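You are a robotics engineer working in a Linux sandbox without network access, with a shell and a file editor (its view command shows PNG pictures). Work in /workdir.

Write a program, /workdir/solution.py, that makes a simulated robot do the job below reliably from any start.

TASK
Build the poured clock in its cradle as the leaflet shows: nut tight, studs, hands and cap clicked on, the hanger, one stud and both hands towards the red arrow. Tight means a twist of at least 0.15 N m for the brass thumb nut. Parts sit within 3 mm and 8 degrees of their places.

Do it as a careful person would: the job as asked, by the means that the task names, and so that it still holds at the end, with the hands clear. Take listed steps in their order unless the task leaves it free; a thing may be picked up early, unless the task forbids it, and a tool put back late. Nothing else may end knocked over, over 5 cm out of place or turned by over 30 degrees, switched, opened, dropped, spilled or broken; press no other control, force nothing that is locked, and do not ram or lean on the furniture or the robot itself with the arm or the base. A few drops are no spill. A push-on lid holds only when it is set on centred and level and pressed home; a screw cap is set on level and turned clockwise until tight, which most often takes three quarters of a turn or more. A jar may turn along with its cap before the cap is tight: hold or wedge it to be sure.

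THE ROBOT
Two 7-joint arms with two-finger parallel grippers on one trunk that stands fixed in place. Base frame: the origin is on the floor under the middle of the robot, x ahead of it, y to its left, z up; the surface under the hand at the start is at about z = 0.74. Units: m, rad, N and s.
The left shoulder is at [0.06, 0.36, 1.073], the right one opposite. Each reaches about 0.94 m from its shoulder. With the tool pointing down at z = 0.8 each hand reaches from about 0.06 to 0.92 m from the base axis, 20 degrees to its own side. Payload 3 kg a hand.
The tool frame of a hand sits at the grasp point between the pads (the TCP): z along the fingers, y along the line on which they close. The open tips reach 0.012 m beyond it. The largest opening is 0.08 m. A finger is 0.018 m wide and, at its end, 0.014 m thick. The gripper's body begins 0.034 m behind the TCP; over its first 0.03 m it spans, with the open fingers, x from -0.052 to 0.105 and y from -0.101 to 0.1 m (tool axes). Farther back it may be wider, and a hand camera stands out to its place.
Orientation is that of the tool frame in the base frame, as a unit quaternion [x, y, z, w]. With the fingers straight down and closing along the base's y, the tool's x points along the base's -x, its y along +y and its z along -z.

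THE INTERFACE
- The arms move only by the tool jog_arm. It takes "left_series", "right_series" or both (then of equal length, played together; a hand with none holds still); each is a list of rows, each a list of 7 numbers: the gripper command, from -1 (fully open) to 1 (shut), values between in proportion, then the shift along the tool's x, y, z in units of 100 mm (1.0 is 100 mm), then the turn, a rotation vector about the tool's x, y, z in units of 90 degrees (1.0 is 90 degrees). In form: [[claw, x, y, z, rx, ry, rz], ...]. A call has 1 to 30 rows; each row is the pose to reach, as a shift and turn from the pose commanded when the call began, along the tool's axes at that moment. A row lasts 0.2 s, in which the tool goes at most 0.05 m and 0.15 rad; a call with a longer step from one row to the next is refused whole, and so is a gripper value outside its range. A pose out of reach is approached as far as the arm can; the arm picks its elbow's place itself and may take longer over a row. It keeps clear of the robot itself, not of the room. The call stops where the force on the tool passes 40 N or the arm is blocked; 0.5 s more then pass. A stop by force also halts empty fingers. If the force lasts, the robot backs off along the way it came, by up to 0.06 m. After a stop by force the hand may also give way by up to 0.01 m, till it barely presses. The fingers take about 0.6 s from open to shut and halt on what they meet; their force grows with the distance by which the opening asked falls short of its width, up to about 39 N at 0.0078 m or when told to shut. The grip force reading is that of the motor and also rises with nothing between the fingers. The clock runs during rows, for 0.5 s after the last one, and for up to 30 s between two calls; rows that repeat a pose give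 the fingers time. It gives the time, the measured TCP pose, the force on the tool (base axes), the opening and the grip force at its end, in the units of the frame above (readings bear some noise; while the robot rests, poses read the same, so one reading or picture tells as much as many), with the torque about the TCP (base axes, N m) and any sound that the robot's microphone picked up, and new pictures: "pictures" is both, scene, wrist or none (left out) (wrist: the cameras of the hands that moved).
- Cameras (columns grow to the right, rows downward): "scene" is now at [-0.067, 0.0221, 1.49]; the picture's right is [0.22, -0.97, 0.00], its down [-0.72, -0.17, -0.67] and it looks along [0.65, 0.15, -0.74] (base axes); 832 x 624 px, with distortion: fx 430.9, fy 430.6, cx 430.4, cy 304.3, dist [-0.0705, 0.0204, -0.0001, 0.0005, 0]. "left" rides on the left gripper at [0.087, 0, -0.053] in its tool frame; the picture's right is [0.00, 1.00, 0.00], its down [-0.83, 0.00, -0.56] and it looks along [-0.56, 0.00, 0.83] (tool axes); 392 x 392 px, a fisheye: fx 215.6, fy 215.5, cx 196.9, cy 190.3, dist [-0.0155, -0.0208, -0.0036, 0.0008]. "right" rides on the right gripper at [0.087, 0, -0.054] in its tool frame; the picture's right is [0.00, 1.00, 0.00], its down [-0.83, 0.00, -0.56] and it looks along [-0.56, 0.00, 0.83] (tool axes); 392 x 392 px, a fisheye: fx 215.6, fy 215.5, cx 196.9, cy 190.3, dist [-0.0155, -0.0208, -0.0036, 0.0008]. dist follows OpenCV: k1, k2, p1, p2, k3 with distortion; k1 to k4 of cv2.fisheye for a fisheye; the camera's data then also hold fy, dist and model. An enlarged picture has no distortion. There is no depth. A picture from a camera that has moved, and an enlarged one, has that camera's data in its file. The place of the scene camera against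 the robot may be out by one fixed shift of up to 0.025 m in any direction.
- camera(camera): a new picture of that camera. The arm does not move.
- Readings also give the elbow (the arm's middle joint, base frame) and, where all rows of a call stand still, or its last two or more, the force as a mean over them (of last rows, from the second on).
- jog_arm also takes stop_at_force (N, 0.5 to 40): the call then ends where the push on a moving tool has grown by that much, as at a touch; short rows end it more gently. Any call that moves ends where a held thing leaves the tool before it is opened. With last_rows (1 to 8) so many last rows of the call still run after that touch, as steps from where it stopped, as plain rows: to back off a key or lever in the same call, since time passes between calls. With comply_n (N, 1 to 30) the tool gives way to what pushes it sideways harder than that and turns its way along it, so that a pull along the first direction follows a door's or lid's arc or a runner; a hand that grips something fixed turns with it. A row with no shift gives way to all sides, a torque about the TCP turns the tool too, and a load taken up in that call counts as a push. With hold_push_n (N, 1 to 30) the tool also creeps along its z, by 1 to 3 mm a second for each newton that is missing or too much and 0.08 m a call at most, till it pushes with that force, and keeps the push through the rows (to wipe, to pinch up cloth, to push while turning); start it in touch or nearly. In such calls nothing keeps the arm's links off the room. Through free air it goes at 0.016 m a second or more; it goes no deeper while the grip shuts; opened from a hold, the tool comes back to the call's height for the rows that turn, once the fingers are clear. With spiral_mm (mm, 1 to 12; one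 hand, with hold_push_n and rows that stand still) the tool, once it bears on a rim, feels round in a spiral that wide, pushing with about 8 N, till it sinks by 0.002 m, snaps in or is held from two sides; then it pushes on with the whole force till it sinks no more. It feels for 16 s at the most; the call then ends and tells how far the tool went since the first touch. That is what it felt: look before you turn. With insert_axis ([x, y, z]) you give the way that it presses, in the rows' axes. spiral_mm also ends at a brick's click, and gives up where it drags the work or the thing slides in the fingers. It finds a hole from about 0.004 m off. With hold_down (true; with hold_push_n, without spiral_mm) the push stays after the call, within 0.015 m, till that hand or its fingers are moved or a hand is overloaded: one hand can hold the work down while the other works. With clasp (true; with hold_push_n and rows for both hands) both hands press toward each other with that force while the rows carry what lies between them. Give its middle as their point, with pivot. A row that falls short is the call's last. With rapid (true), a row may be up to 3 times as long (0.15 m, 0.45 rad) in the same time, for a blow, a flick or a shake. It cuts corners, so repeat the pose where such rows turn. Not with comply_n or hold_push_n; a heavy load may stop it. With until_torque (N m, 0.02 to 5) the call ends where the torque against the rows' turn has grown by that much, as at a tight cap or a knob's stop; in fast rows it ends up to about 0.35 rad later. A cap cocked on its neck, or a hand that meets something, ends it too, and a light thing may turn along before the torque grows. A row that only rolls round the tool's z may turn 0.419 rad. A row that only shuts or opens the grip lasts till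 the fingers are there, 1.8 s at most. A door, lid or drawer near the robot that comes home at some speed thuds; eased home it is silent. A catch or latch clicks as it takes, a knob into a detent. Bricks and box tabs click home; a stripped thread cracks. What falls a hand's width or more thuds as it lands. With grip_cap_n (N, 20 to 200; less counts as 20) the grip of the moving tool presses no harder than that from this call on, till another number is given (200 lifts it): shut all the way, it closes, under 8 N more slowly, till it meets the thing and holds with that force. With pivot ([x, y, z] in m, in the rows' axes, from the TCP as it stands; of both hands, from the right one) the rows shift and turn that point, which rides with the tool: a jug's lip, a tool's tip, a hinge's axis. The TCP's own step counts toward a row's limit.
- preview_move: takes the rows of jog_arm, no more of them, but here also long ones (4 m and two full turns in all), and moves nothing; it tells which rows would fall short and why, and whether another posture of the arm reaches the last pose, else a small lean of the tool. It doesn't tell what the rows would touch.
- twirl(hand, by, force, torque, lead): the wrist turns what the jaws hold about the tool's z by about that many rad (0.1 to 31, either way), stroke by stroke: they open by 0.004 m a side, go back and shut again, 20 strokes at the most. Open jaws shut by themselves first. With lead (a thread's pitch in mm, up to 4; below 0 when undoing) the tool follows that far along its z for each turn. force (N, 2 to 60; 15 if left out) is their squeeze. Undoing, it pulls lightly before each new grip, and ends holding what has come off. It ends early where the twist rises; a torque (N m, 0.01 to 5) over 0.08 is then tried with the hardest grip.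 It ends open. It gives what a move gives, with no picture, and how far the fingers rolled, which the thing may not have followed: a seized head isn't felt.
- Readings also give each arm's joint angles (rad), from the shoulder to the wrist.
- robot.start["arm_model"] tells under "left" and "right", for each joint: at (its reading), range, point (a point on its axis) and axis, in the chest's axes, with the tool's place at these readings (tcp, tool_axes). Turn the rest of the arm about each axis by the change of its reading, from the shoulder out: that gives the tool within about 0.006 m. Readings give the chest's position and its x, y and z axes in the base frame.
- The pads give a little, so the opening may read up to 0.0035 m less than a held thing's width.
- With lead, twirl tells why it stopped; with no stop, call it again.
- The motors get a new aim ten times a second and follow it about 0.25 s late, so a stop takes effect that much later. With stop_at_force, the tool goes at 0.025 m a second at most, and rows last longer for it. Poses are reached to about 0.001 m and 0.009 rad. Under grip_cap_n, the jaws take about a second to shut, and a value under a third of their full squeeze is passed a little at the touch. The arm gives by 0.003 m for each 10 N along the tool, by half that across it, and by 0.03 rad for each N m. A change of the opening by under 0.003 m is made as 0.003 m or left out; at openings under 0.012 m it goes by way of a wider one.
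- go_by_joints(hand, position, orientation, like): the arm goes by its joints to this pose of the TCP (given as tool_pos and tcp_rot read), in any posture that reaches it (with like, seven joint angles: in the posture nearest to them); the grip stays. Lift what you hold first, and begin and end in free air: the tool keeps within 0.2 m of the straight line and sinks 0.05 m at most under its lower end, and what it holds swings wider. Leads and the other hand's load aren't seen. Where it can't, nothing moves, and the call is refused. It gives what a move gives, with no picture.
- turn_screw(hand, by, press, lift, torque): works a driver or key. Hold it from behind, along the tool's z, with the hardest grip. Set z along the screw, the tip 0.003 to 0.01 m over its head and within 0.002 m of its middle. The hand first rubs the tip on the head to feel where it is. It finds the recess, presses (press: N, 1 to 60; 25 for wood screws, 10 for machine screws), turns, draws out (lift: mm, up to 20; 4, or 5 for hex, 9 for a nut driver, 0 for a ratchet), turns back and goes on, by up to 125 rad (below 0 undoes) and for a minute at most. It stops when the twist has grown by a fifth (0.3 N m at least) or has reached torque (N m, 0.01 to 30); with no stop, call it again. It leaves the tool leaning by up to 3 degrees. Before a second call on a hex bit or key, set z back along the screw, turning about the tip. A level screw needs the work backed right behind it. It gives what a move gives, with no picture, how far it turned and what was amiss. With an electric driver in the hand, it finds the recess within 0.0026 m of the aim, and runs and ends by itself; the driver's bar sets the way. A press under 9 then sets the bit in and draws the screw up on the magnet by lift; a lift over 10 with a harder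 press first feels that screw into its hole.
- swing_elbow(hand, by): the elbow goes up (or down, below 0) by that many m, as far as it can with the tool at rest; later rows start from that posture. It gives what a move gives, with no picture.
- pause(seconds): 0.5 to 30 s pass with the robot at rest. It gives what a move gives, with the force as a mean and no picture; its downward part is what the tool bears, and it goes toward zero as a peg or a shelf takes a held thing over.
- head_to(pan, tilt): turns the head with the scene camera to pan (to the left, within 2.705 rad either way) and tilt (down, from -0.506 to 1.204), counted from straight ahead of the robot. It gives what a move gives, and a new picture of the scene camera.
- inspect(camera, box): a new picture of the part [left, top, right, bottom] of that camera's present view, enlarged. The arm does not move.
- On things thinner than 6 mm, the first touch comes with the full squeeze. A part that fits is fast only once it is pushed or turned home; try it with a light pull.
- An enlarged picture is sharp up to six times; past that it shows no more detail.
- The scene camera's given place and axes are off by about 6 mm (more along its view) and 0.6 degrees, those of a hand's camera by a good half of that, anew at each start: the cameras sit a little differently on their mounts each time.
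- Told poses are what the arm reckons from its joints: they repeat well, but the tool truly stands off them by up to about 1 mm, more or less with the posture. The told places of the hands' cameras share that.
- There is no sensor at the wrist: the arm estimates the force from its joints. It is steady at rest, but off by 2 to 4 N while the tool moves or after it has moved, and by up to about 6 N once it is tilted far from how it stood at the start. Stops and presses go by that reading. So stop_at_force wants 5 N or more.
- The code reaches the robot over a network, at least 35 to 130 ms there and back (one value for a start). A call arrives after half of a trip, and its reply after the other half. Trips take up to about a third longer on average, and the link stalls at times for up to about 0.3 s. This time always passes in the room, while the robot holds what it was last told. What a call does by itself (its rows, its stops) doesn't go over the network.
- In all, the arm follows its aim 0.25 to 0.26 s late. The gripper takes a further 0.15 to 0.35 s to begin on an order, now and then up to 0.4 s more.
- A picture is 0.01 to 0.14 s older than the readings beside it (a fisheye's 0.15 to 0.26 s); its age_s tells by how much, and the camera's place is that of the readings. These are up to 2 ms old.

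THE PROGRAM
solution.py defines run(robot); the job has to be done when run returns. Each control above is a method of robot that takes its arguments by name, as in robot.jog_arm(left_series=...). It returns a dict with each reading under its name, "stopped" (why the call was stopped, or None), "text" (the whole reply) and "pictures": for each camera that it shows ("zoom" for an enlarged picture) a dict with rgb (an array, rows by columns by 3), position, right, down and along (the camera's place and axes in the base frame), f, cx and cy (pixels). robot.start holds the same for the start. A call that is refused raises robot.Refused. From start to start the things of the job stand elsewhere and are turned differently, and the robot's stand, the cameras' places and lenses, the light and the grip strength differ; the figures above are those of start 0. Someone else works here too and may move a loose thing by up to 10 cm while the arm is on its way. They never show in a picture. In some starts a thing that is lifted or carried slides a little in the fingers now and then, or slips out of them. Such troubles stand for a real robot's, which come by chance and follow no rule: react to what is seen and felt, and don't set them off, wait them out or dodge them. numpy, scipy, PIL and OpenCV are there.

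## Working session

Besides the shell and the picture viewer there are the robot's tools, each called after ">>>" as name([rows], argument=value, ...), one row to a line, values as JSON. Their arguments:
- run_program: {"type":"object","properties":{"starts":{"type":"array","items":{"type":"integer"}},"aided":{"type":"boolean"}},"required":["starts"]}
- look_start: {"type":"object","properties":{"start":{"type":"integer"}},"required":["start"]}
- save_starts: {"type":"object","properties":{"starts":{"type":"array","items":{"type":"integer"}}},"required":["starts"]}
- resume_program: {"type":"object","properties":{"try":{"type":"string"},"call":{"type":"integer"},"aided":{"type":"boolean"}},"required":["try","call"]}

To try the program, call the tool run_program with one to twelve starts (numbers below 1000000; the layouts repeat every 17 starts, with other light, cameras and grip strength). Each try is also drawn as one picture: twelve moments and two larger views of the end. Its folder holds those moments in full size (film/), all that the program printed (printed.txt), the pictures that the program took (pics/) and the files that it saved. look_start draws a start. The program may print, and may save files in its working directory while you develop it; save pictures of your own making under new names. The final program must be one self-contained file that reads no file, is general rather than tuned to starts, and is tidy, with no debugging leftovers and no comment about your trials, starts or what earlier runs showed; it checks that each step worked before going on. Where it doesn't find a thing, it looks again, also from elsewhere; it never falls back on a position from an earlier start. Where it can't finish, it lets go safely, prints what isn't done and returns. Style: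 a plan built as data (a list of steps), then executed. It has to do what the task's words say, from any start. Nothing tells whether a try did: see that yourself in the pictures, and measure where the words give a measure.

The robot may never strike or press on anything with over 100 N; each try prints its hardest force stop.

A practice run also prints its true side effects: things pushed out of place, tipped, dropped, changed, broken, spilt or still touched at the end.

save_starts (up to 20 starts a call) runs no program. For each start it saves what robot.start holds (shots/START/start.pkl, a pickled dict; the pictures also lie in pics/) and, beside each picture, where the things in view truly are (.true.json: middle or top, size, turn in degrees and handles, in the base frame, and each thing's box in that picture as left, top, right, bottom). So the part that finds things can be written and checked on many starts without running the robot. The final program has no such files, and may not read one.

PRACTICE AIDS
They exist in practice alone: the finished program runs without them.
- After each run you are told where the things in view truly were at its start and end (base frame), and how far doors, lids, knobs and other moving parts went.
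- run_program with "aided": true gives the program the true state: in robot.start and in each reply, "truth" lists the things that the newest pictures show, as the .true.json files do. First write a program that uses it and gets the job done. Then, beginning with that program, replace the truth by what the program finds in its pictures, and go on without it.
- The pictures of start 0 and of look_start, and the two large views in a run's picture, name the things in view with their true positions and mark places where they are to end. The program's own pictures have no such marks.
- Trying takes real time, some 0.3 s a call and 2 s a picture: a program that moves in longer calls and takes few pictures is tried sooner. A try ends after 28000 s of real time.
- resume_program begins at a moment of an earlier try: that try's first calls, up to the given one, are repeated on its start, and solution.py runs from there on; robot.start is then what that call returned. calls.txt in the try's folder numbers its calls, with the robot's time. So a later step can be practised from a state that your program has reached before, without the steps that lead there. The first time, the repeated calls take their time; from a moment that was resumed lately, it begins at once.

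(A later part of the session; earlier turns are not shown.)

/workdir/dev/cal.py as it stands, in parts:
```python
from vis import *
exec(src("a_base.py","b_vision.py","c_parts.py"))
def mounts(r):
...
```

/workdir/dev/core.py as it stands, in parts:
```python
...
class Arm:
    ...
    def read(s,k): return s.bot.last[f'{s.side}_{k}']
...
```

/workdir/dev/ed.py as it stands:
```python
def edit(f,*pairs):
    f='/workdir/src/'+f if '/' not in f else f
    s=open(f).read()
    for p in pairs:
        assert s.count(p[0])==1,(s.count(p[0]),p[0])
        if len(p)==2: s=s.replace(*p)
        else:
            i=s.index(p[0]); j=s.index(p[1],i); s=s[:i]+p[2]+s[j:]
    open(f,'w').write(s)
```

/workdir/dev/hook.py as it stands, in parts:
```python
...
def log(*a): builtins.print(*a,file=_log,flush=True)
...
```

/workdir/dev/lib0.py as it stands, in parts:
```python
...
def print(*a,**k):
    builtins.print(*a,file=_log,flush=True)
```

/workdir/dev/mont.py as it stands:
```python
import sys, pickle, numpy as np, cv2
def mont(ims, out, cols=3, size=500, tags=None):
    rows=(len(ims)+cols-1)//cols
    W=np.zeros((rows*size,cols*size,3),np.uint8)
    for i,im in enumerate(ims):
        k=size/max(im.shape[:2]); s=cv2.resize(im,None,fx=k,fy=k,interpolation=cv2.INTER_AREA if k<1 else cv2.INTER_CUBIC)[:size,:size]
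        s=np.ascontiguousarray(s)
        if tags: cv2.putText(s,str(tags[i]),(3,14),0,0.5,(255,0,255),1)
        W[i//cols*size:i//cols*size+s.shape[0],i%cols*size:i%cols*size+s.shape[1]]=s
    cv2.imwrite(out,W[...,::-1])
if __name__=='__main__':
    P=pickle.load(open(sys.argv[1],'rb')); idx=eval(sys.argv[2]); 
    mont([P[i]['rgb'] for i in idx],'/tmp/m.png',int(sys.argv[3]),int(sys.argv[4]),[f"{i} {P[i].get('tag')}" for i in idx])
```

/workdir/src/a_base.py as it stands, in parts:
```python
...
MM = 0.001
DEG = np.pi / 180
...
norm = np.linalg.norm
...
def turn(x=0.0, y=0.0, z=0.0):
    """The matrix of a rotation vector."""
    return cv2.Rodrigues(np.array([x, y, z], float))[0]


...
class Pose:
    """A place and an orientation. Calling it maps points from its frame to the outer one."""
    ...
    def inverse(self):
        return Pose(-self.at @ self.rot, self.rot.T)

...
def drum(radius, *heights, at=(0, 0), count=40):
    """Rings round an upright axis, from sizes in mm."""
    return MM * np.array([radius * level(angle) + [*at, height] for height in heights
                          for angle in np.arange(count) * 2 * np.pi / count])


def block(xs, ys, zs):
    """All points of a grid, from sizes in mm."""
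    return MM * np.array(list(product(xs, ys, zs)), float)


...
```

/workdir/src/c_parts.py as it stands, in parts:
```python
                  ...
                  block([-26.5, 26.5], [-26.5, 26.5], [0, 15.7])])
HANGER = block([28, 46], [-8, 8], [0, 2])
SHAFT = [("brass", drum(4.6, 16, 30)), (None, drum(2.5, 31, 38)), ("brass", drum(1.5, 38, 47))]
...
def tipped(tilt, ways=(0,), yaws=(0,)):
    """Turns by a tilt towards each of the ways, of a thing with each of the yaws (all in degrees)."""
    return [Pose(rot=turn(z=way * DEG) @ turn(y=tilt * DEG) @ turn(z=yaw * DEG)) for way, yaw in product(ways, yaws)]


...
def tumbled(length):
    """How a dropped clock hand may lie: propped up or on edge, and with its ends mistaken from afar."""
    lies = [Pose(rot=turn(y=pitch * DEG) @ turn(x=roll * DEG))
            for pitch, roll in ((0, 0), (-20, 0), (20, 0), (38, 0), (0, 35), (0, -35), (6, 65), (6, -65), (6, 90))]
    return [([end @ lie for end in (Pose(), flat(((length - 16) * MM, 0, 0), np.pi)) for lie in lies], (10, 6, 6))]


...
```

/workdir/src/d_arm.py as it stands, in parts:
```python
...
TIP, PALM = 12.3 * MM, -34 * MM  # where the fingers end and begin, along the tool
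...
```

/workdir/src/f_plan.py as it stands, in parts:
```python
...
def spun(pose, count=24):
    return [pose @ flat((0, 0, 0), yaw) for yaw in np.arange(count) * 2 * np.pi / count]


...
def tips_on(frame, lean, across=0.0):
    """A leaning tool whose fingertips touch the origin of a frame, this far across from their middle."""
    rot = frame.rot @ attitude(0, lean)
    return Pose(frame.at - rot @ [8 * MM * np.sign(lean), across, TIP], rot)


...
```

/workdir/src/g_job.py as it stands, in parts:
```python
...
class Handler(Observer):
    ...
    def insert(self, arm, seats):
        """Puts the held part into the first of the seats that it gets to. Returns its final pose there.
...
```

View /tmp/m.png

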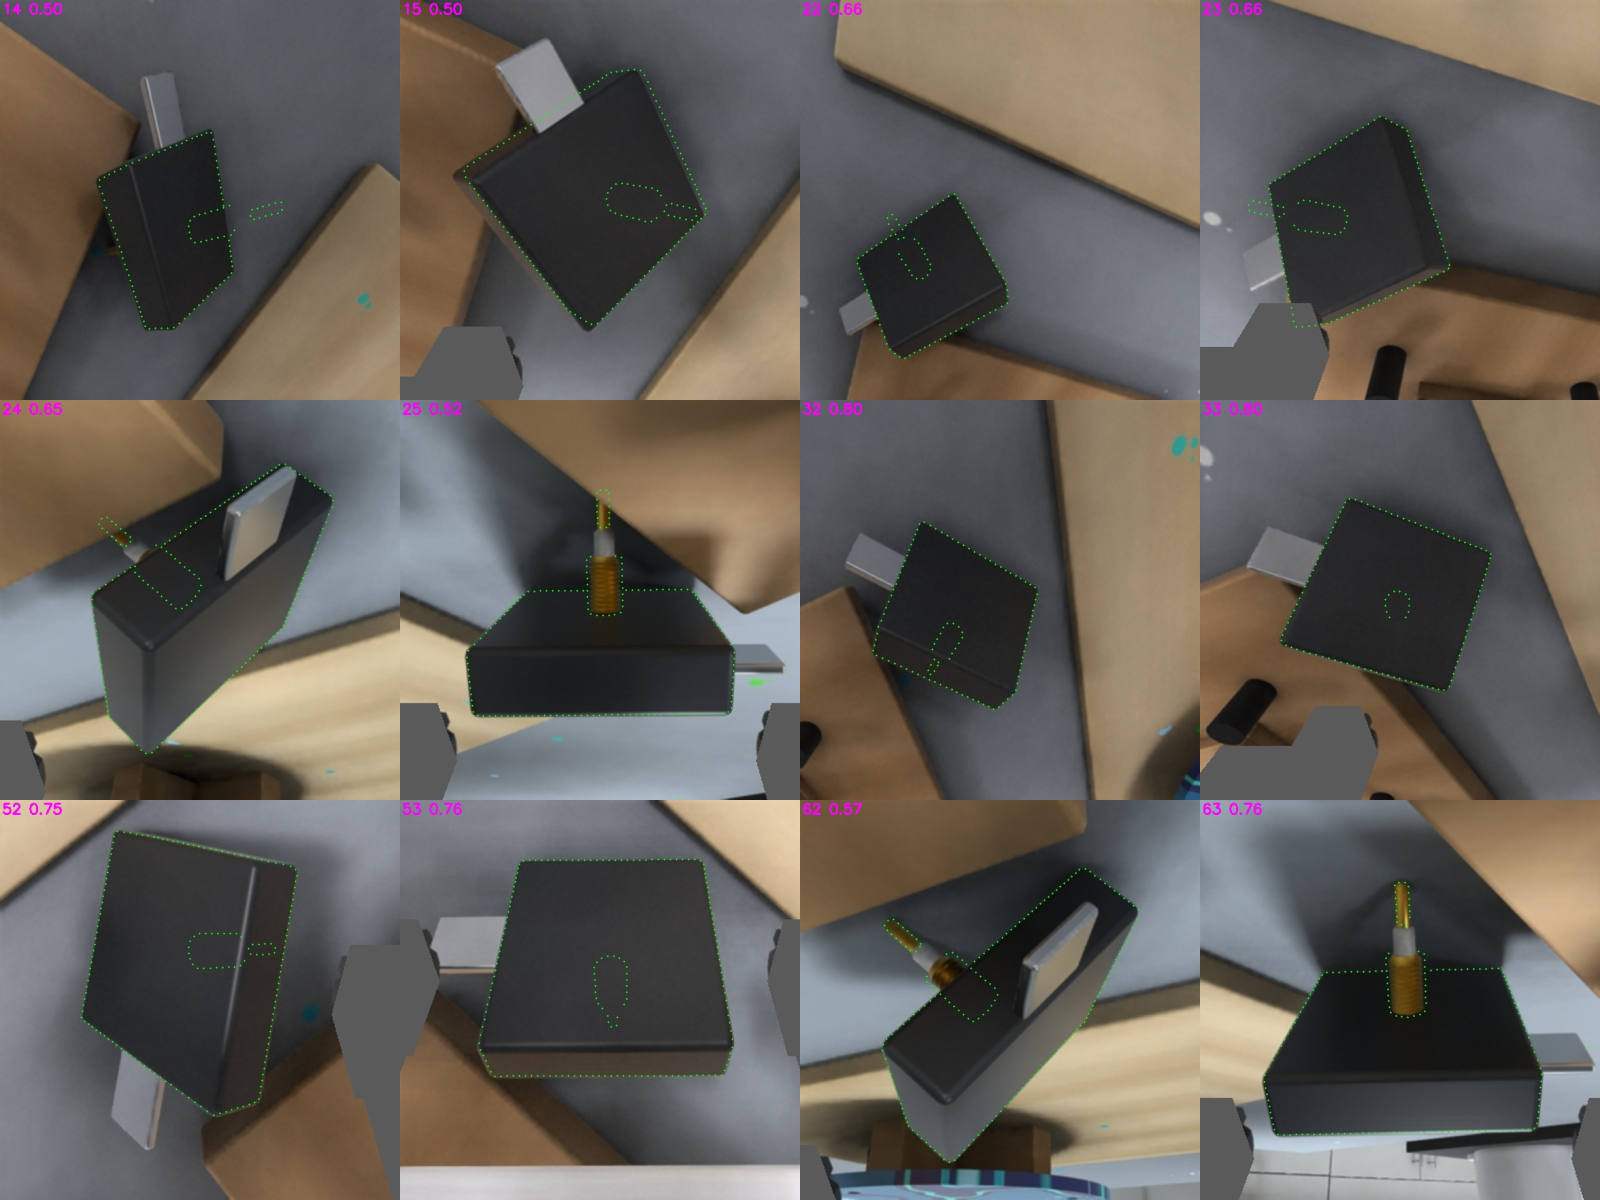

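```bash
cd /workdir; cat src/f_plan.py; W=140 dev/lg 100_start462 1 1 | sed -n '/DROP/,$p' | grep -v "survey" | tail -32 | grep -v "s0\.[12]"
```

```text
# ---------------------------------------------------------------- choosing arm and grasp

GAP = 10 * MM  # by how much the fingers open wider than a part
TIP_LEANS = np.array([0, 10, -10, 20, -20]) * DEG
Route = namedtuple("Route", "cost arm hold pick place")  # hold: the part in the tool's frame; then two tool poses


def spun(pose, count=24):
    return [pose @ flat((0, 0, 0), yaw) for yaw in np.arange(count) * 2 * np.pi / count]


def alike(part, pose):
    """The poses in which a part is the same as in this one."""
    return [pose] if part.sides else spun(pose)


def tips_on(frame, lean, across=0.0):
    """A leaning tool whose fingertips touch the origin of a frame, this far across from their middle."""
    rot = frame.rot @ attitude(0, lean)
    return Pose(frame.at - rot @ [8 * MM * np.sign(lean), across, TIP], rot)


def holds(part, rot):
    """The places between the pads for a part that is turned like this, each with its cost."""
    line = np.linspace(-0.5, 0.5, 29)[:, None] * part.height * rot[:, 2]
    for middle in block(range(-8, 9, 2), [0], np.arange(4, 14, 0.7)):
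        x, _, z = (middle + line).T
        inside = np.min([9 * MM - abs(x), z + 6 * MM, TIP - z], axis=0)
        hold = Pose(middle - rot @ part.middle, rot)
        keeps_off = rot[2, 2] > 0 or hold.inverse(block([-9, 9], [0], [TIP / MM]))[:, 2].min() >= part.keep_off
        clears_palm = hold(part.bulk)[:, 2].min() > PALM + MM
        if np.mean(inside > 0) * part.height > 2.5 * MM and keeps_off and clears_palm:
            yield 4 * (1 - np.clip(inside / (2 * MM), 0, 1).mean()) ** 2 + (middle[0] / (11 * MM)) ** 2, hold


def posture_cost(arm, tool):
    """Low for a tool that points down, within easy reach, with its camera towards the robot and above the work."""
    tilt, roll = np.arccos(np.clip(-tool.rot[2, 2], -1, 1)), abs(tool.rot[2, 1])
    if tilt > 73 * DEG or roll > 0.6 or tool.rot[2, 0] < -np.sin(48 * DEG):
        return np.inf
    twist = wrap(bearing(tool.rot[:, 1]) - 90 * DEG - bearing(tool.at - arm.shoulder))
    return arm.strain(tool) + (tilt / (32 * DEG)) ** 2 + (roll / 0.35) ** 2 + (twist / np.pi) ** 2


def crowding_costs(terrain, tools, fingers):
    """For each tool pose: 0 with plenty of room round the fingers, infinite if the hand would touch something."""
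    tips, body = (np.array([tool(points) for tool in tools]) for points in (fingers, BODY))
    room = {margin: terrain.clearance(tips, margin) / MM for margin in (0, 2, 5, 9)}
    costs = 4 * (room[2] < 0.5) + (room[5] < 0.5) + 0.3 * (room[9] < 0.5) + 0.3 * np.clip(2 - room[2], 0, 1.5)
    return np.where((room[0] < 0.5) | (terrain.clearance(body, 10) < 0), np.inf, costs)


def first_reached(arm, costs, tools):
    """The cheapest of these tool poses that the arm really reaches, with its cost."""
    for index in np.argsort(costs):
        if np.isfinite(costs[index]) and arm.reaches(tools[index]):
            return costs[index], tools[index]
    return np.inf, None


def best_pose(arms, terrain, tools, fingers):
    """The arm and the one of these tool poses that suit best. The pose is None if no arm gets to any."""
    crowding = crowding_costs(terrain, tools, fingers)
    choices = [(*first_reached(arm, crowding + [posture_cost(arm, tool) for tool in tools], tools), arm)
               for arm in arms]
    _, tool, arm = min(choices, key=lambda choice: choice[0])
    return arm, tool


def pinches(body):
    """Tool poses that pinch a small body anywhere from above, each with its cost and the width that it spans."""
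    for frame in spun(Pose(body.mean(0)), 36):
        x, y, z = frame.inverse(body).T
        for offset in np.arange(x.min() + 2 * MM, x.max() - MM, 2 * MM):
            core, near, wide = (abs(x - offset) < reach * MM for reach in (5, 9, 11))
            width, taper = np.ptp(y[near]), np.ptp(y[wide]) - np.ptp(y[core])
            bottom = max(z.min(), z[core].min() - 2 * MM)
            for lean, lift in product(np.arange(-40, 41, 10) * DEG, (0, 2 * MM, 5.5 * MM)):
                rise, rot = lift + 9 * MM * abs(np.sin(lean)), frame.rot @ attitude(0, lean)
                missed = rise / (z[core].max() - bottom)
                if missed < 0.55 and width < 25 * MM and taper < 3 * MM:
                    tips = frame([offset, y[near].min() + width / 2, bottom + rise + 0.7 * MM])
                    cost = (offset / 0.02) ** 2 + (width / 0.04) ** 2 + taper / (2 * MM) + 4 * missed
                    yield cost, Pose(tips - TIP * rot[:, 2], rot), width


def plan_pinch(arms, terrain, body, jitter):
    """An arm, a tool pose and an opening to take a thing anyhow, or None. The jitter varies the choice."""
    options = []
    for cost, tool, width in pinches(body):
        opening = width + 0.8 * GAP
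        cost += crowding_costs(terrain, [tool], finger_points(width, opening))[0] + jitter * np.random.random()
        options += [(cost + posture_cost(arm, tool), arm, tool, opening) for arm in arms if np.isfinite(cost)]
    options.sort(key=lambda option: option[0])
    return next(((arm, tool, opening) for _, arm, tool, opening in options if arm.reaches(tool)), None)


def plan_drag(arms, terrain, body):
    """An arm, a pose with its shut fingertips on top of a thing, and a shift that takes it to more open ground."""
    def openness(shift):
        is_free = terrain.clearance(body + np.linspace(0.1, 1, 10)[:, None, None] * shift, 0).min() > -2 * MM
        room = sum(terrain.clearance(body + shift, margin) > -2 * MM for margin in range(0, 31, 5))
        return is_free, room - 5 * shift[0] - 15 * norm(shift)

    shift = max(np.vstack([drum(length, 0) for length in (30, 55, 80)]), key=openness)
    top, fingers = body[body[:, 2] > body[:, 2].max() - 0.5 * MM].mean(0), finger_points(0, 0)
    for offset in range(1, 14, 3):
        tools = [tips_on(frame, 0) for point in top + drum(offset, 0, count=24) for frame in spun(Pose(point), 36)]
        at_end = crowding_costs(terrain, [tool + shift for tool in tools], fingers)
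        tools = [tool for tool, cost in zip(tools, at_end) if np.isfinite(cost)]
        arm, tool = best_pose(arms, terrain, tools, fingers) if tools else (None, None)
        if tool:
            return arm, tool, shift
    raise Trouble("there is no room for the fingers")


def plan_route(arms, terrain, part, starts, goals, leans):
    """The best way to take a part from one of the starts to one of the goals in one go, or None."""
    fingers, options = finger_points(part.width, part.width + GAP), []
    for arm, lean, side in product(arms, leans, spun(Pose(), part.sides or 1)):
        rot = attitude(0, lean).T @ side.rot
        grasp = Pose(TIP * UP, rot).inverse
        ends = [[(cost, pose) for pose in poses if np.isfinite(cost := posture_cost(arm, pose @ grasp))]
                for poses in (starts, goals)]
        if all(ends):
            least = sum(min(cost for cost, _ in end) for end in ends)
            options += [(least + cost, cost, arm, hold, ends) for cost, hold in holds(part, rot)]
    best = Route(np.inf, None, None, None, None)
    for least, hold_cost, arm, hold, ends in sorted(options, key=lambda option: option[0]):
        if least >= best.cost:
            break
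        tools = [[pose @ hold.inverse for _, pose in end] for end in ends]
        costs = [crowding_costs(terrain, poses, fingers) + [cost for cost, _ in end] for poses, end in zip(tools, ends)]
        if hold_cost + costs[0].min() + costs[1].min() < best.cost:
            (pick_cost, pick), (place_cost, place) = (first_reached(arm, *end) for end in zip(costs, tools))
            route = Route(hold_cost + pick_cost + place_cost, arm, hold, pick, place)
            best = min(best, route, key=lambda route: route.cost)
    return best if best.arm else None
>>> movement into the nest, hanger to the arrow: something is in the way at the movement
 obs68 fitted<identify s0.37 [606.7 147.2 746.1] y47.7 t6.3 d[-14.3 -9,6.1]
 obs70 fitted<identify s0.53 [608,149.8 758.4] y138.0 t52.8 d[-9.4 -6.4 17.5]
>>> movement into the nest, hanger to the arrow: the movement is not where it was seen
 obs76 fitted<identify s0.39 [608.4 150.8 742.4] y48.0 t0.8 d[-11.5 -5.5 2.4]
 obs78 fitted<identify s0.66 [598.7 157,771.6] y138.6 t130.8 d[-17.7 0.8 30.8]
 route 0.1s none
 route 3.8s none
 route 3.1s right cost 6.21 mid [4,0,11] pick [605.6 150.9 777.9] hd 138 ln -36 rl 0 place [447,11.1 763.8] hd 105 ln 60 rl 0
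 obs80 spot<sight s0.55 [598.6 156.8 772.1] y-131.4 t130.8 d[0,0.2 0.5]
 obs81 spot<sight s0.76 [599.1 157.3 771.8] y-131.4 t130.9 d[0.5 0.4 0.3]
254 711s lower<close_on r [605.5 151.3 785.9] hd 138 ln -36 rl 0 F[0,1,1] w66.1 
255 713s lower<close_on r [605.9 151.2 779.4] hd 138 ln -36 rl 0 F[0,2,2] w66.2 
>>> movement into the nest, hanger to the arrow: the fingers do not close on the movement
 obs88 fitted<identify s0.71 [606.8 154.1 763.1] y124.4 t44.2 d[-12.6 -8.1 22.3]
 route 0.1s none
 route 5.7s none
 route 4.4s none
 route 4.5s left cost 3.46 mid [0,0,4] pick [604.1 155.6 772,] hd -49 ln 41 rl 7 place [449.3 2.5 769.8] hd -75 ln -40 rl 0
 obs90 spot<sight s0.79 [598.8 161.5 774.2] y-138.7 t136.0 d[0.4 0,0.4]
283 797s lower<close_on l [604.8 155.3 778.7] hd -49 ln 41 rl 7 F[1,0,1] w65.9 
284 799s lower<close_on l [603.9 156.3 771,] hd -49 ln 41 rl 7 F[1,-1,-1] w65.9 
>>> movement into the nest, hanger to the arrow: the fingers do not close on the movement
>>> Not done: movement into the nest, hanger to the arrow; face over the shaft; nut tight, a stud hole to the arrow; first stud clicked in; 
=== end at call 289 real 754s
```

```bash
cd /workdir/dev; cat > /tmp/e.py <<'EOF'
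from ed import edit
edit('f_plan.py',
('''    """The places between the pads for a part that is turned like this, each with its cost."""
    line = np.linspace(-0.5, 0.5, 29)[:, None] * part.height * rot[:, 2]
    for middle in block(range(-8, 9, 2), [0], np.arange(4, 14, 0.7)):
        x, _, z = (middle + line).T
        inside = np.min([9 * MM - abs(x), z + 6 * MM, TIP - z], axis=0)
        hold = Pose(middle - rot @ part.middle, rot)
        keeps_off = rot[2, 2] > 0 or hold.inverse(block([-9, 9], [0], [TIP / MM]))[:, 2].min() >= part.keep_off
        clears_palm = hold(part.bulk)[:, 2].min() > PALM + MM
        if np.mean(inside > 0) * part.height > 2.5 * MM and keeps_off and clears_palm:
            yield 4 * (1 - np.clip(inside / (2 * MM), 0, 1).mean()) ** 2 + (middle[0] / (11 * MM)) ** 2, hold
''','''    """The places between the pads for a part that is turned like this, each with its cost.

    A wide part may also be taken beside its middle, to keep off what juts out there.
    """
    line = np.linspace(-0.5, 0.5, 29)[:, None] * part.height * rot[:, 2]
    slides = np.outer([0, 20, -20] if part.width > 50 * MM else [0], MM * np.cross(rot[:, 2], [0, 1, 0]))
    for middle, slide in product(block(range(-8, 9, 2), [0], np.arange(4, 14, 0.7)), slides):
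        x, _, z = (middle + line).T
        inside = np.min([9 * MM - abs(x), z + 6 * MM, TIP - z], axis=0)
        hold = Pose(middle + slide - rot @ part.middle, rot)
        keeps_off = rot[2, 2] > 0 or hold.inverse(block([-9, 9], [0], [TIP / MM]))[:, 2].min() >= part.keep_off
        x, y, z = hold(part.bulk).T
        in_the_way = (z < PALM + MM) | (z < TIP + MM) & (abs(x) < 11.5 * MM) & (abs(y) > part.width / 2 + 2 * MM)
        if np.mean(inside > 0) * part.height > 2.5 * MM and keeps_off and not in_the_way.any():
            looseness = 4 * (1 - np.clip(inside / (2 * MM), 0, 1).mean()) ** 2
            yield looseness + (middle[0] / (11 * MM)) ** 2 + norm(slide) / (10 * MM), hold
'''))
edit('c_parts.py',('HANGER = block([28, 46], [-8, 8], [0, 2])','HANGER = block([28, 46], range(-8, 9, 4), [0, 2])'))
EOF
PYTHONPATH=. python3 /tmp/e.py; cd ..; W=150 dev/lg 100_start466 7 7 | head -48;  W=150 dev/lg 100_start466 6 6 | grep -A3 DROP
```

```text
=== step 7 at call 536 real 1244s: fourth stud clicked in
 survey fac:[634 87] nut:[629 87] stu:[688 59],[649 152],[596 19] yel:[618 -180] whi:[621 -240] cap:[636 -290]
 obs122 fitted<identify s0.66 [620.9 -176.7 758.1] y-150.9 t47.9 d[-1.7 3.3 3.7]
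 obs124 fitted<identify s0.63 [617.9 -179.9 766,] y-38.3 t156.6 d[-3.1 0.2 11.3]
 route 11.8s right cost 5.82 mid [-4,0,13.1] pick [615,-180,774.3] hd 29 ln 2 rl 0 place [558.3 117.8 810.5] hd 128 ln 50 rl 0
 obs126 spot<sight s0.31 [621.5 -178.6 757.4] y-150.5 t47.9 d[0.6 -1.9 0.8]
 obs127 spot<sight s0.42 [619.2 -177,760.1] y-151.8 t48.0 d[-1.7 0.3 2,]
 obs128 spot<sight s0.31 [620.3 -174.5 758.6] y-150.5 t47.9 d[0.6 2.3 0.4]
 obs129 spot<sight s0.53 [621.9 -179.1 759.1] y-150.4 t48.0 d[1,-2.4 1,]
>>> fourth stud clicked in: the stud has moved
 survey fac:[634 87] nut:[629 87] stu:[650 152],[688 59],[596 19] yel:[618 -180] whi:[621 -240] cap:[636 -290]
 obs130 fitted<identify s0.63 [620.3 -176.9 758.3] y-118.1 t47.9 d[-1.4 4.1 3.9]
 obs132 fitted<identify s0.62 [619.5 -183.4 764.3] y-102.1 t126.8 d[0.5 -2.4 9.6]
 route 8.7s right cost 5.83 mid [-4,0,13.1] pick [617.1 -182.8 774.5] hd 62 ln 2 rl 0 place [558.3 117.8 810.5] hd 128 ln 50 rl 0
 obs134 spot<sight s0.23 [618.9 -175.9 758,] y-118.3 t47.9 d[-1.4 1,0.3]
 obs135 spot<sight s0.51 [618.7 -178.4 760.4] y-120.8 t47.9 d[-1.6 -1.5 2.1]
 obs136 spot<sight s0.34 [620,-176.7 755.4] y-121.0 t47.9 d[1.3 1.6 -5,]
 obs137 spot<sight s0.57 [619.5 -175.8 758.4] y-120.4 t48.0 d[0.8 2.5 -2,]
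581 1385s lower<close_on r [616.1 -181.7 782.4] hd 62 ln 2 rl 0 F[2,0,1] w23.2 
582 1387s lower<close_on r [616.6 -181.7 774.3] hd 62 ln 2 rl 0 F[0,2,1] w23.2 
>>> fourth stud clicked in: the fingers do not close on the stud
 survey fac:[634 87] nut:[629 87] stu:[650 152],[688 59],[596 19] yel:[619 -178] whi:[620 -240] cap:[636 -290]
 obs138 fitted<identify s0.16 [679.6 0.7 771.5] y-101.8 t90.0 d[15.1 -16.5 10.5]
 obs140 fitted<identify s0.17 [674.1 1,775.5] y171.3 t132.7 d[11.2 -16.2 14.2]
>>> fourth stud clicked in: the stud is not where it was seen
 survey fac:[634 87] nut:[629 87] stu:[688 59],[649 151],[596 19] yel:[619 -178] whi:[620 -240] cap:[636 -290]
 obs142 fitted<identify s0.14 [695.9 13.8 768.2] y-44.4 t90.0 d[32.3 -5.3 7.2]
 obs144 fitted<identify s0.15 [693.5 15.2 762.6] y42.0 t24.5 d[31.6 -3.9 1.3]
>>> fourth stud clicked in: the stud is not where it was seen
 survey fac:[634 87] nut:[629 87] stu:[650 152],[688 59],[596 19] yel:[619 -178] whi:[620 -240] cap:[636 -289]
 obs146 fitted<identify s0.26 [887.5 204.3 757.8] y55.9 t89.9 d[-11.7 14.2 12.4]
 obs148 fitted<identify s0.22 [893.4 210.2 751.9] y-88.3 t31.2 d[-4.2 20.1 6.1]
>>> fourth stud clicked in: the stud is not where it was seen
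 survey fac:[634 87] nut:[629 87] stu:[650 152],[688 59],[596 19] yel:[619 -178] whi:[620 -240] cap:[636 -290]
 obs150 fitted<identify s0.18 [902.6 198.4 750.4] y-21.1 t90.0 d[5.4 6.3 5,]
 obs152 fitted<identify s0.20 [895.8 197.9 751.1] y-136.0 t110.5 d[0.2 5.8 5.4]
>>> fourth stud clicked in: the stud is not where it was seen
 survey fac:[634 87] nut:[629 87] stu:[688 59],[649 152],[596 19] yel:[619 -178] whi:[620 -240] cap:[636 -290]
 obs154 fitted<identify s0.37 [623,-173.7 754.7] y-116.2 t48.0 d[-17.8 0.2 5.7]
 obs156 fitted<identify s0.57 [617,-178.7 763.7] y-143.0 t129.5 d[-22.3 -4.7 14.4]
>>> fourth stud clicked in: the stud is not where it was seen
 survey fac:[634 87] nut:[629 87] stu:[650 152],[688 59],[596 19] yel:[619 -178] whi:[620 -240] cap:[636 -290]
 obs158 fitted<identify s0.20 [727,-1.9 752.7] y55.3 t90.0 d[18.6 0.2 12.7]
 obs160 fitted<identify s0.20 [724,1.7 756,] y121.2 t130.5 d[17.2 3.8 15.7]
>>> fourth stud clicked in: the stud is not where it was seen
 survey fac:[634 87] nut:[629 87] stu:[649 151],[688 59],[596 19] yel:[619 -178] whi:[621 -240] cap:[636 -289]
 obs162 fitted<identify s0.19 [947.8 88.1 748.7] y-1.9 t48.0 d[10.7 -7.3 3.3]
 obs164 fitted<identify s0.20 [949.1 86.9 747.9] y91.7 t16.5 d[13.7 -8.5 2.2]
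 DROP stud at [721.3 -147.8 819.8] hd 104 ln 0 rl 0
>>> third stud clicked in: the stud was dropped
 survey fac:[634 87] nut:[628 87] stu:[688 59],[649 152],[738 -186] yel:[617 -180] whi:[620 -241] cap:[635 -290]
 TRUE 
```

```bash
cd /workdir; W=150 dev/lg 100_start466 4 4 | grep -A3 DROP; grep "survey" runs/100_start466/log.txt | awk '!s[substr($0,index($0,"stu:"),30)]++' | cut -c1-190 | head -30; ls runs/100_start466/obs | grep "survey.*jpg" | tr '\n' ' '; grep -n "^=== step" runs/100_start466/log.txt
```

```text
 DROP stud at [689.9 8,825.5] hd 108 ln 0 rl 0
>>> first stud clicked in: the stud was dropped
 survey fac:[633 87] nut:[629 87] stu:[789 -349],[757 -334],[718 -199] yel:[618 -180] whi:[620 -240] cap:[636 -289]
 TRUE 
   survey cra:[619 102] mov:[331 273] fac:[716 366] nut:[542 -331] stu:[789 -342],[639 -142],[715 -190],[756 -326] yel:[612 -172] whi:[616 -233] cap:[632 -282]
   survey cra:[625 89] mov:[339 262] fac:[721 354] nut:[546 -344] stu:[794 -356],[761 -340],[644 -155],[720 -203] yel:[617 -185] whi:[621 -246] cap:[637 -295]
   survey cra:[625 89] mov:[340 262] fac:[721 354] nut:[546 -344] stu:[794 -356],[644 -155],[761 -340],[720 -203] yel:[617 -185] whi:[621 -246] cap:[637 -295]
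   survey cra:[626 92] mov:[429 237] fac:[728 352] nut:[544 -336] stu:[754 -335],[786 -350],[643 -152],[716 -199] yel:[616 -180] whi:[618 -240] cap:[633 -289]
   survey cra:[626 91] mov:[636 89] fac:[726 354] nut:[544 -339] stu:[757 -338],[789 -353],[643 -153],[718 -201] yel:[616 -182] whi:[618 -243] cap:[634 -292]
   survey cra:[626 91] mov:[636 89] fac:[726 354] nut:[544 -339] stu:[757 -337],[789 -353],[718 -201],[643 -153] yel:[616 -182] whi:[618 -243] cap:[634 -292]
   survey cra:[626 91] mov:[636 89] fac:[726 354] nut:[544 -339] stu:[789 -353],[756 -337],[643 -153],[718 -201] yel:[616 -182] whi:[618 -243] cap:[634 -292]
   survey cra:[626 91] mov:[636 88] fac:[729 344] nut:[544 -336] stu:[755 -335],[787 -351],[643 -152],[717 -199] yel:[616 -180] whi:[619 -240] cap:[633 -289]
   survey cra:[626 91] mov:[636 88] fac:[729 344] nut:[544 -336] stu:[755 -335],[787 -350],[643 -152],[717 -199] yel:[616 -180] whi:[619 -240] cap:[633 -289]
   survey cra:[626 91] mov:[636 88] fac:[730 347] nut:[544 -335] stu:[786 -350],[716 -199],[643 -151],[755 -334] yel:[616 -180] whi:[619 -240] cap:[633 -289]
   survey cra:[627 91] mov:[636 88] fac:[729 347] nut:[543 -337] stu:[755 -336],[787 -352],[643 -152],[716 -200] yel:[615 -181] whi:[618 -241] cap:[633 -290]
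   survey cra:[627 91] mov:[636 88] fac:[729 347] nut:[543 -337] stu:[754 -336],[787 -352],[643 -152],[716 -200] yel:[615 -181] whi:[618 -241] cap:[632 -290]
   survey fac:[631 88] nut:[544 -337] stu:[755 -335],[717 -200],[787 -351],[643 -152],[617 86] yel:[616 -181] whi:[619 -241] cap:[633 -290]
   survey fac:[631 88] nut:[586 -254] stu:[755 -332],[787 -348],[643 -150],[716 -197],[617 87] yel:[616 -178] whi:[619 -238] cap:[633 -287]
   survey fac:[632 88] nut:[586 -254] stu:[754 -332],[787 -348],[643 -150],[716 -197],[617 87] yel:[616 -178] whi:[619 -238] cap:[633 -287]
   survey fac:[633 87] nut:[629 87] stu:[789 -350],[756 -334],[718 -199],[644 -151] yel:[617 -180] whi:[620 -240] cap:[635 -289]
   survey fac:[633 87] nut:[629 87] stu:[789 -349],[757 -334],[718 -199] yel:[618 -180] whi:[620 -240] cap:[636 -289]
   survey fac:[633 87] nut:[629 87] stu:[757 -334],[789 -349],[718 -198] yel:[618 -180] whi:[620 -240] cap:[636 -289]
   survey fac:[634 87] nut:[628 87] stu:[689 59],[790 -351],[758 -335] yel:[617 -180] whi:[620 -241] cap:[636 -290]
   survey fac:[634 87] nut:[628 87] stu:[650 152],[688 59],[789 -351] yel:[617 -180] whi:[620 -241] cap:[635 -290]
   survey fac:[634 87] nut:[628 87] stu:[688 59],[649 152],[738 -186] yel:[617 -180] whi:[620 -241] cap:[635 -290]
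   survey fac:[634 87] nut:[628 87] stu:[650 152],[688 59],[738 -186] yel:[617 -180] whi:[620 -241] cap:[635 -289]
   survey fac:[634 87] nut:[629 87] stu:[688 59],[649 152],[596 19] yel:[618 -180] whi:[621 -240] cap:[636 -290]
   survey fac:[634 87] nut:[629 87] stu:[650 152],[688 59],[596 19] yel:[618 -180] whi:[621 -240] cap:[636 -290]
   survey fac:[634 87] nut:[629 87] stu:[688 59],[649 151],[596 19] yel:[619 -178] whi:[620 -240] cap:[636 -290]
   survey fac:[634 87] nut:[629 87] stu:[649 151],[688 59],[596 19] yel:[619 -178] whi:[621 -240] cap:[636 -289]
   survey fac:[634 87] nut:[629 87] stu:[650 152],[689 59],[596 20] yel:[523 -122] whi:[622 -240] cap:[636 -289]
   survey fac:[634 87] nut:[630 87] stu:[689 60],[650 152],[597 21] yel:[415 -83] whi:[622 -239] cap:[637 -288]
   survey fac:[634 87] stu:[651 152],[690 60],[597 21],[658 75] yel:[627 89] whi:[622 -239] cap:[637 -288]
   survey fac:[634 87] stu:[650 152],[689 60],[597 21],[658 75] yel:[627 89] whi:[621 -238] cap:[636 -287]
survey0007.jpg survey0016.jpg survey0018.jpg survey0041.jpg survey0050.jpg survey0085.jpg survey0098.jpg survey0100.jpg survey0126.jpg survey0128.jpg survey0154.jpg survey0156.jpg survey0182.jpg survey0184.jpg survey0211.jpg survey0231.jpg survey0244.jpg survey0347.jpg survey0369.jpg survey0378.jpg survey0424.jpg survey0464.jpg survey0488.jpg survey0497.jpg survey0540.jpg survey0562.jpg survey0589.jpg survey0610.jpg survey0630.jpg survey0660.jpg survey0690.jpg survey0724.jpg survey0759.jpg survey0789.jpg survey0821.jpg survey0843.jpg survey0871.jpg survey0912.jpg survey0933.jpg survey0943.jpg survey0996.jpg survey1018.jpg survey1028.jpg survey1053.jpg 1:=== step 0 at call 0 real 0s: look over the bench
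15:=== step 1 at call 16 real 33s: movement into the nest, hanger to the arrow
93:=== step 2 at call 94 real 196s: face over the shaft
197:=== step 3 at call 207 real 449s: nut tight, a stud hole to the arrow
333:=== step 4 at call 343 real 887s: first stud clicked in
413:=== step 5 at call 420 real 1031s: second stud clicked in
455:=== step 6 at call 460 real 1101s: third stud clicked in
534:=== step 7 at call 536 real 1244s: fourth stud clicked in
771:=== step 8 at call 817 real 1859s: yellow hand clicked on, to the arrow
867:=== step 9 at call 908 real 2059s: white hand clicked on, to the arrow
954:=== step 10 at call 992 real 2193s: cap clicked on
```

```bash
cd /workdir; W=150 dev/lg 100_start467 7 7 | head -22; W=150 dev/lg 100_start468 8 8 | sed -n '/DROP/,$p' | head -24; python3 - <<'EOF'
import re
for r,st in (('467',7),('468',8)):
    t=open(f'/workdir/runs/100_start{r}/log.txt').read(); t=t[t.index(f'=== step {st} '):t.index(f'=== step {st+1} ')]
    print(re.findall(r'obs(\d+) fitted',t))
EOF
```

```text
=== step 7 at call 630 real 1487s: fourth stud clicked in
 survey cra:[734 99] fac:[759 94] nut:[753 94] stu:[764 164],[726 25],[813 75],[822 -66] yel:[660 -124] whi:[665 -185] cap:[750 -148]
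 obs149 fitted<identify s0.71 [830.6 -69.8 745.4] y-58.3 t90.0 d[8.5 -3.9 0,]
 obs151 fitted<identify s0.61 [831,-69.8 745.1] y-28.2 t101.7 d[10.5 -3.9 0.6]
 route 6.3s none
 route 15.2s right cost 7.16 mid [-4,0,11] pick [454.7 -5.3 755.5] hd 45 ln -20 rl 0 place [674.6 115.3 805.9] hd 152 ln 70 rl 0
 route 5.8s none
 route 7.8s none
>>> fourth stud clicked in: there is no room for the fingers
 survey cra:[755 92] fac:[758 94] nut:[752 94],[771 165] stu:[726 25],[812 74],[821 -66] yel:[660 -125] whi:[664 -185] cap:[750 -148]
 obs153 fitted<identify s0.87 [830.2 -70.1 745.9] y-41.0 t90.0 d[9.1 -4.2 0.5]
 route 4.6s none
 route 12.8s right cost 7.16 mid [-4,0,11] pick [454.7 -5.3 755.5] hd 45 ln -20 rl 0 place [674.6 115.3 805.9] hd 152 ln 70 rl 0
 route 6.3s none
 route 8.2s none
>>> fourth stud clicked in: there is no room for the fingers
 survey cra:[755 92] fac:[759 94] nut:[753 94] stu:[765 163],[727 25],[813 75],[822 -67] yel:[660 -125] whi:[665 -186] cap:[751 -149]
 obs155 fitted<identify s0.84 [829.9 -69.2 746.2] y147.9 t89.9 d[7.8 -2.3 0.8]
 route 5.3s none
 route 6.7s right cost 7.16 mid [-4,0,11] pick [454.7 -5.3 755.5] hd 45 ln -20 rl 0 place [674.6 115.3 805.9] hd 152 ln 70 rl 0
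 route 3.4s none
 route 5.1s none
 DROP yellow hand at [665.3 -91.8 836.5] hd 61 ln 0 rl 0
>>> yellow hand clicked on, to the arrow: the yellow hand was dropped
 survey fac:[674 4] nut:[667 4] stu:[676 74],[646 -65],[731 -12],[592 19],[672 -97] yel:[665 -114] whi:[607 -361] cap:[558 27],[745 -342]
 TRUE 
 obs130 fitted<identify s0.20 [665.6 1.9 802,] y166.2 t0.4 d[0.5 -1.1 -3,]
 obs132 fitted<identify s0.29 [656.6 2.4 813.4] y28.2 t65.0 d[-9.5 0.6 8.5]
 survey fac:[674 4] nut:[667 4] stu:[676 74],[646 -65],[731 -12],[592 19],[670 -98] yel:[665 -114] whi:[607 -361] cap:[558 27],[745 -342]
 obs134 fitted<identify s0.27 [669.4 -114.2 744.5] y29.2 t0.5 d[4.8 0,-3.5]
 obs136 fitted<identify s0.27 [669.5 -114.1 744.5] y29.6 t3.3 d[4.9 0.1 -3.5]
>>> yellow hand clicked on, to the arrow: the yellow hand is not where it was seen
 survey fac:[674 4] nut:[667 4] stu:[676 74],[646 -65],[731 -12],[592 19],[671 -97] yel:[665 -114] whi:[607 -361] cap:[558 27],[745 -342]
 obs138 fitted<identify s0.21 [665.6 4.2 802.6] y167.3 t18.5 d[0.5 1.2 -2.4]
 obs140 fitted<identify s0.33 [664.8 4.2 800.4] y-4.8 t17.0 d[-1.3 1.2 -4.6]
 survey fac:[674 4] nut:[667 4] stu:[676 74],[646 -65],[731 -12],[592 19],[671 -97] yel:[665 -114] whi:[607 -361] cap:[558 27],[745 -342]
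 obs142 fitted<identify s0.31 [668.1 -113,747.8] y24.3 t1.0 d[3.5 1.1 0.2]
 obs144 fitted<identify s0.38 [668.3 -111.8 745.6] y62.3 t17.5 d[3.7 2.3 -2.4]
>>> yellow hand clicked on, to the arrow: the yellow hand is not where it was seen
 survey fac:[674 4] nut:[668 4] stu:[676 74],[646 -65],[731 -12],[592 19],[670 -98] yel:[665 -114] whi:[607 -361] cap:[558 27],[746 -342]
 obs146 fitted<identify s0.19 [665.7 2.9 802,] y168.1 t19.4 d[0.4 0.1 -2.9]
 obs148 fitted<identify s0.31 [661,7.4 797.5] y10.7 t55.9 d[-5.1 4.4 -7.5]
 survey fac:[674 4] nut:[667 4] stu:[676 74],[646 -65],[731 -12],[592 19],[671 -97] yel:[665 -114] whi:[607 -361] cap:[558 27],[745 -342]
 obs150 fitted<identify s0.39 [668.2 -113.7 744.3] y33.2 t17.9 d[3.6 0.5 -3.7]
 obs152 fitted<identify s0.42 [667.9 -112.1 745.8] y34.1 t52.4 d[3.3 2,-2.2]
>>> yellow hand clicked on, to the arrow: the yellow hand is not where it was seen
['149', '151', '153', '155', '157', '159', '161', '163', '165', '167', '169', '171', '173', '175']
['126', '130', '132', '134', '136', '138', '140', '142', '144', '146', '148', '150', '152', '154', '156', '158', '160', '162', '164', '166', '168', '170', '172', '174', '176', '178', '180', '182', '184', '186', '188', '190', '192', '194', '196', '198', '200']
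```

```bash
cd /workdir; python3 - <<'EOF'
import sys,cv2; sys.path.insert(0,'dev')
from mont import mont
fs=[f'runs/100_start467/obs/{i:03d}.jpg' for i in (149,150,155,156)]+[f'runs/100_start468/obs/{i:03d}.jpg' for i in (136,137,144,145)]
mont([cv2.imread(f)[...,::-1] for f in fs],'/tmp/m.png',4,400)
EOF
```

```text
(no output)
```

View /tmp/m.png

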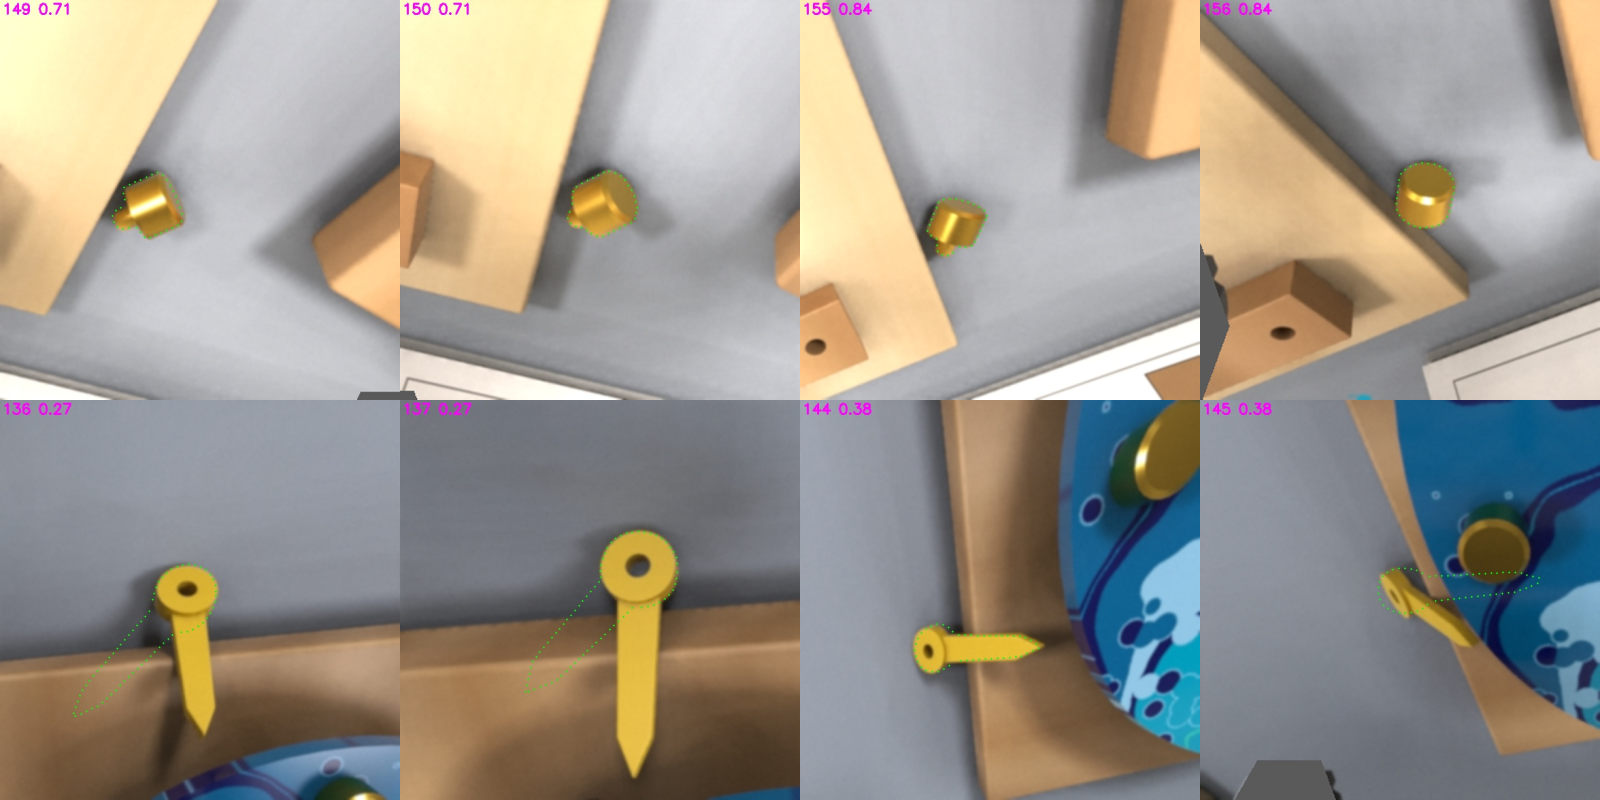

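```bash
cd /workdir/dev; cat > /tmp/e.py <<'EOF'
from ed import edit
edit('f_plan.py',
('''    for offset in range(1, 14, 3):
        tools = [tips_on(frame, 0) for point in top + drum(offset, 0, count=24) for frame in spun(Pose(point), 36)]
''','''    for lean, offset in product((0, -15 * DEG, -30 * DEG), range(1, 14, 3)):
        tools = [tips_on(frame, lean) for point in top + drum(offset, 0, count=24) for frame in spun(Pose(point), 36)]
'''))
edit('c_parts.py',
('''    """How a dropped clock hand may lie: propped up or on edge, and with its ends mistaken from afar."""
    lies = [Pose(rot=turn(y=pitch * DEG) @ turn(x=roll * DEG))
            for pitch, roll in ((0, 0), (-20, 0), (20, 0), (38, 0), (0, 35), (0, -35), (6, 65), (6, -65), (6, 90))]
''','''    """How a dropped clock hand may lie: on edge or propped up, and with its ends or its bearing mistaken from afar."""
    lies = [Pose(rot=turn(y=pitch * DEG) @ turn(x=roll * DEG))
            for pitch, roll in ((0, 0), (-20, 0), (20, 0), (0, 35), (0, -35), (6, 65), (6, -65), (6, 90))]
    lies += [pose for pitch, yaw in product((38, -42), (-45, -22, 0, 22, 45)) for pose in tipped(pitch, [yaw], [-yaw])]
'''))
EOF
PYTHONPATH=. python3 /tmp/e.py; cd ..; sed -n '/^def likeliest/,/^$/p;/^def guess/,/^$/p' src/b_vision.py src/a_base.py; ls -t dev/t*.py | head -3; cat dev/lib.py | head -30; cat dev/t60.py | head -30
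```

```text
def guess(pose, shifts, turns):
    """An estimate that may be off by about these shifts (mm) and turns (degrees) along x, y and z."""
    return Estimate(pose, np.diag(np.r_[np.ones(3) * shifts * MM, np.ones(3) * turns * DEG] ** 2), 0.0)

def likeliest(views, shape, guesses):
    """Follows each guess through all views and returns the estimate that explains them best."""
    results = []
    for first in guesses:
        steps = list(accumulate(views, lambda estimate, view: observe(view, shape, estimate), initial=first))[1:]
        moved = steps[-1].pose.at - first.pose.at
        support = np.mean([step.support for step in steps])
        results.append((support - 0.005 * moved[2] ** 2 / first.cov[2, 2], steps[-1]._replace(support=support)))
    return max(results, key=lambda result: result[0])[1]
"""Builds the poured clock in its cradle, in the order of the leaflet.

dev/t60.py
dev/t63.py
dev/t62.py
import sys,glob,pickle,os
sys.path.insert(0,'/workdir/dev')
exec(''.join(open(f).read() for f in sorted(glob.glob('/workdir/src/[a-z]_*.py'))))
np.set_printoptions(precision=2, suppress=True, linewidth=200)
from mont import mont
def rundir(s): return sorted(glob.glob('/workdir/runs/*'+s))[-1]
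def load(run,i):
    vs,shape,gs=pickle.load(open(f'{rundir(run)}/obs/{i:03d}.pkl','rb')); views=[]
    for d in vs:
        v=View.__new__(View); v.camera=Pose(*d['cam']); v.focal=d['f']; v.middle=d['m']; v.maps={}
        v.rgb=d['rgb'].astype(np.float32); v.rgb[(d['rgb']==0).all(2)]=np.nan; views.append(v)
    return views,shape,[Estimate(Pose(a,r),c,0) for a,r,c in gs]
def ps(p): return f"{(p.at*1000).round(1)} yaw {p.yaw/DEG:.1f} tilt {p.tilt/DEG:.1f}"
def draw(view,shape,pose,tag='',margin=8,size=600,spacing=5):
    px=view.project(pose(points_of(shape))); m=margin*MM/view.pixel_size(pose.at)
    c=(px.min(0)+px.max(0))/2; h=np.ptp(px,axis=0).max()/2+m; k=size/(2*h)
    M=np.array([[k,0,size/2-k*c[0]],[0,k,size/2-k*c[1]]])
    im=cv2.warpAffine(np.nan_to_num(view.rgb,nan=90).clip(0,255).astype(np.uint8),M,(size,size),flags=cv2.INTER_CUBIC)
    for p in view.project(view.outline(shape,pose,spacing).points):
        q=M@[*p,1]
        if abs(q).max()<3000: cv2.circle(im,tuple(q.round().astype(int).tolist()),1,(0,255,0),-1)
    cv2.putText(im,tag,(3,20),0,0.7,(255,0,255),2); return im
def tune(make,p0,cases,step=0.3,rounds=3):
    """cases: list of (views,guess). coordinate search on mean squared edge offsets"""
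    def score(p):
        sh=make(*p); t=0
        for views,g in cases:
            e=g
            for v in views: e=observe(v,sh,e)
            for v in views:
from ed import edit
edit('g_job.py',
('''        start = arm.pose + -2 * MM * UP
        arm.follow([start] * 2 + arm.line(start, start + shift, 3 * MM), touching=True, stop_at_force=20)
''','''        arm.move(arm.pose + -1.5 * MM * UP, touching=True)
        arm.move(arm.aim + shift, step=1.5 * MM, touching=True, stop_at_force=15)
'''))
```

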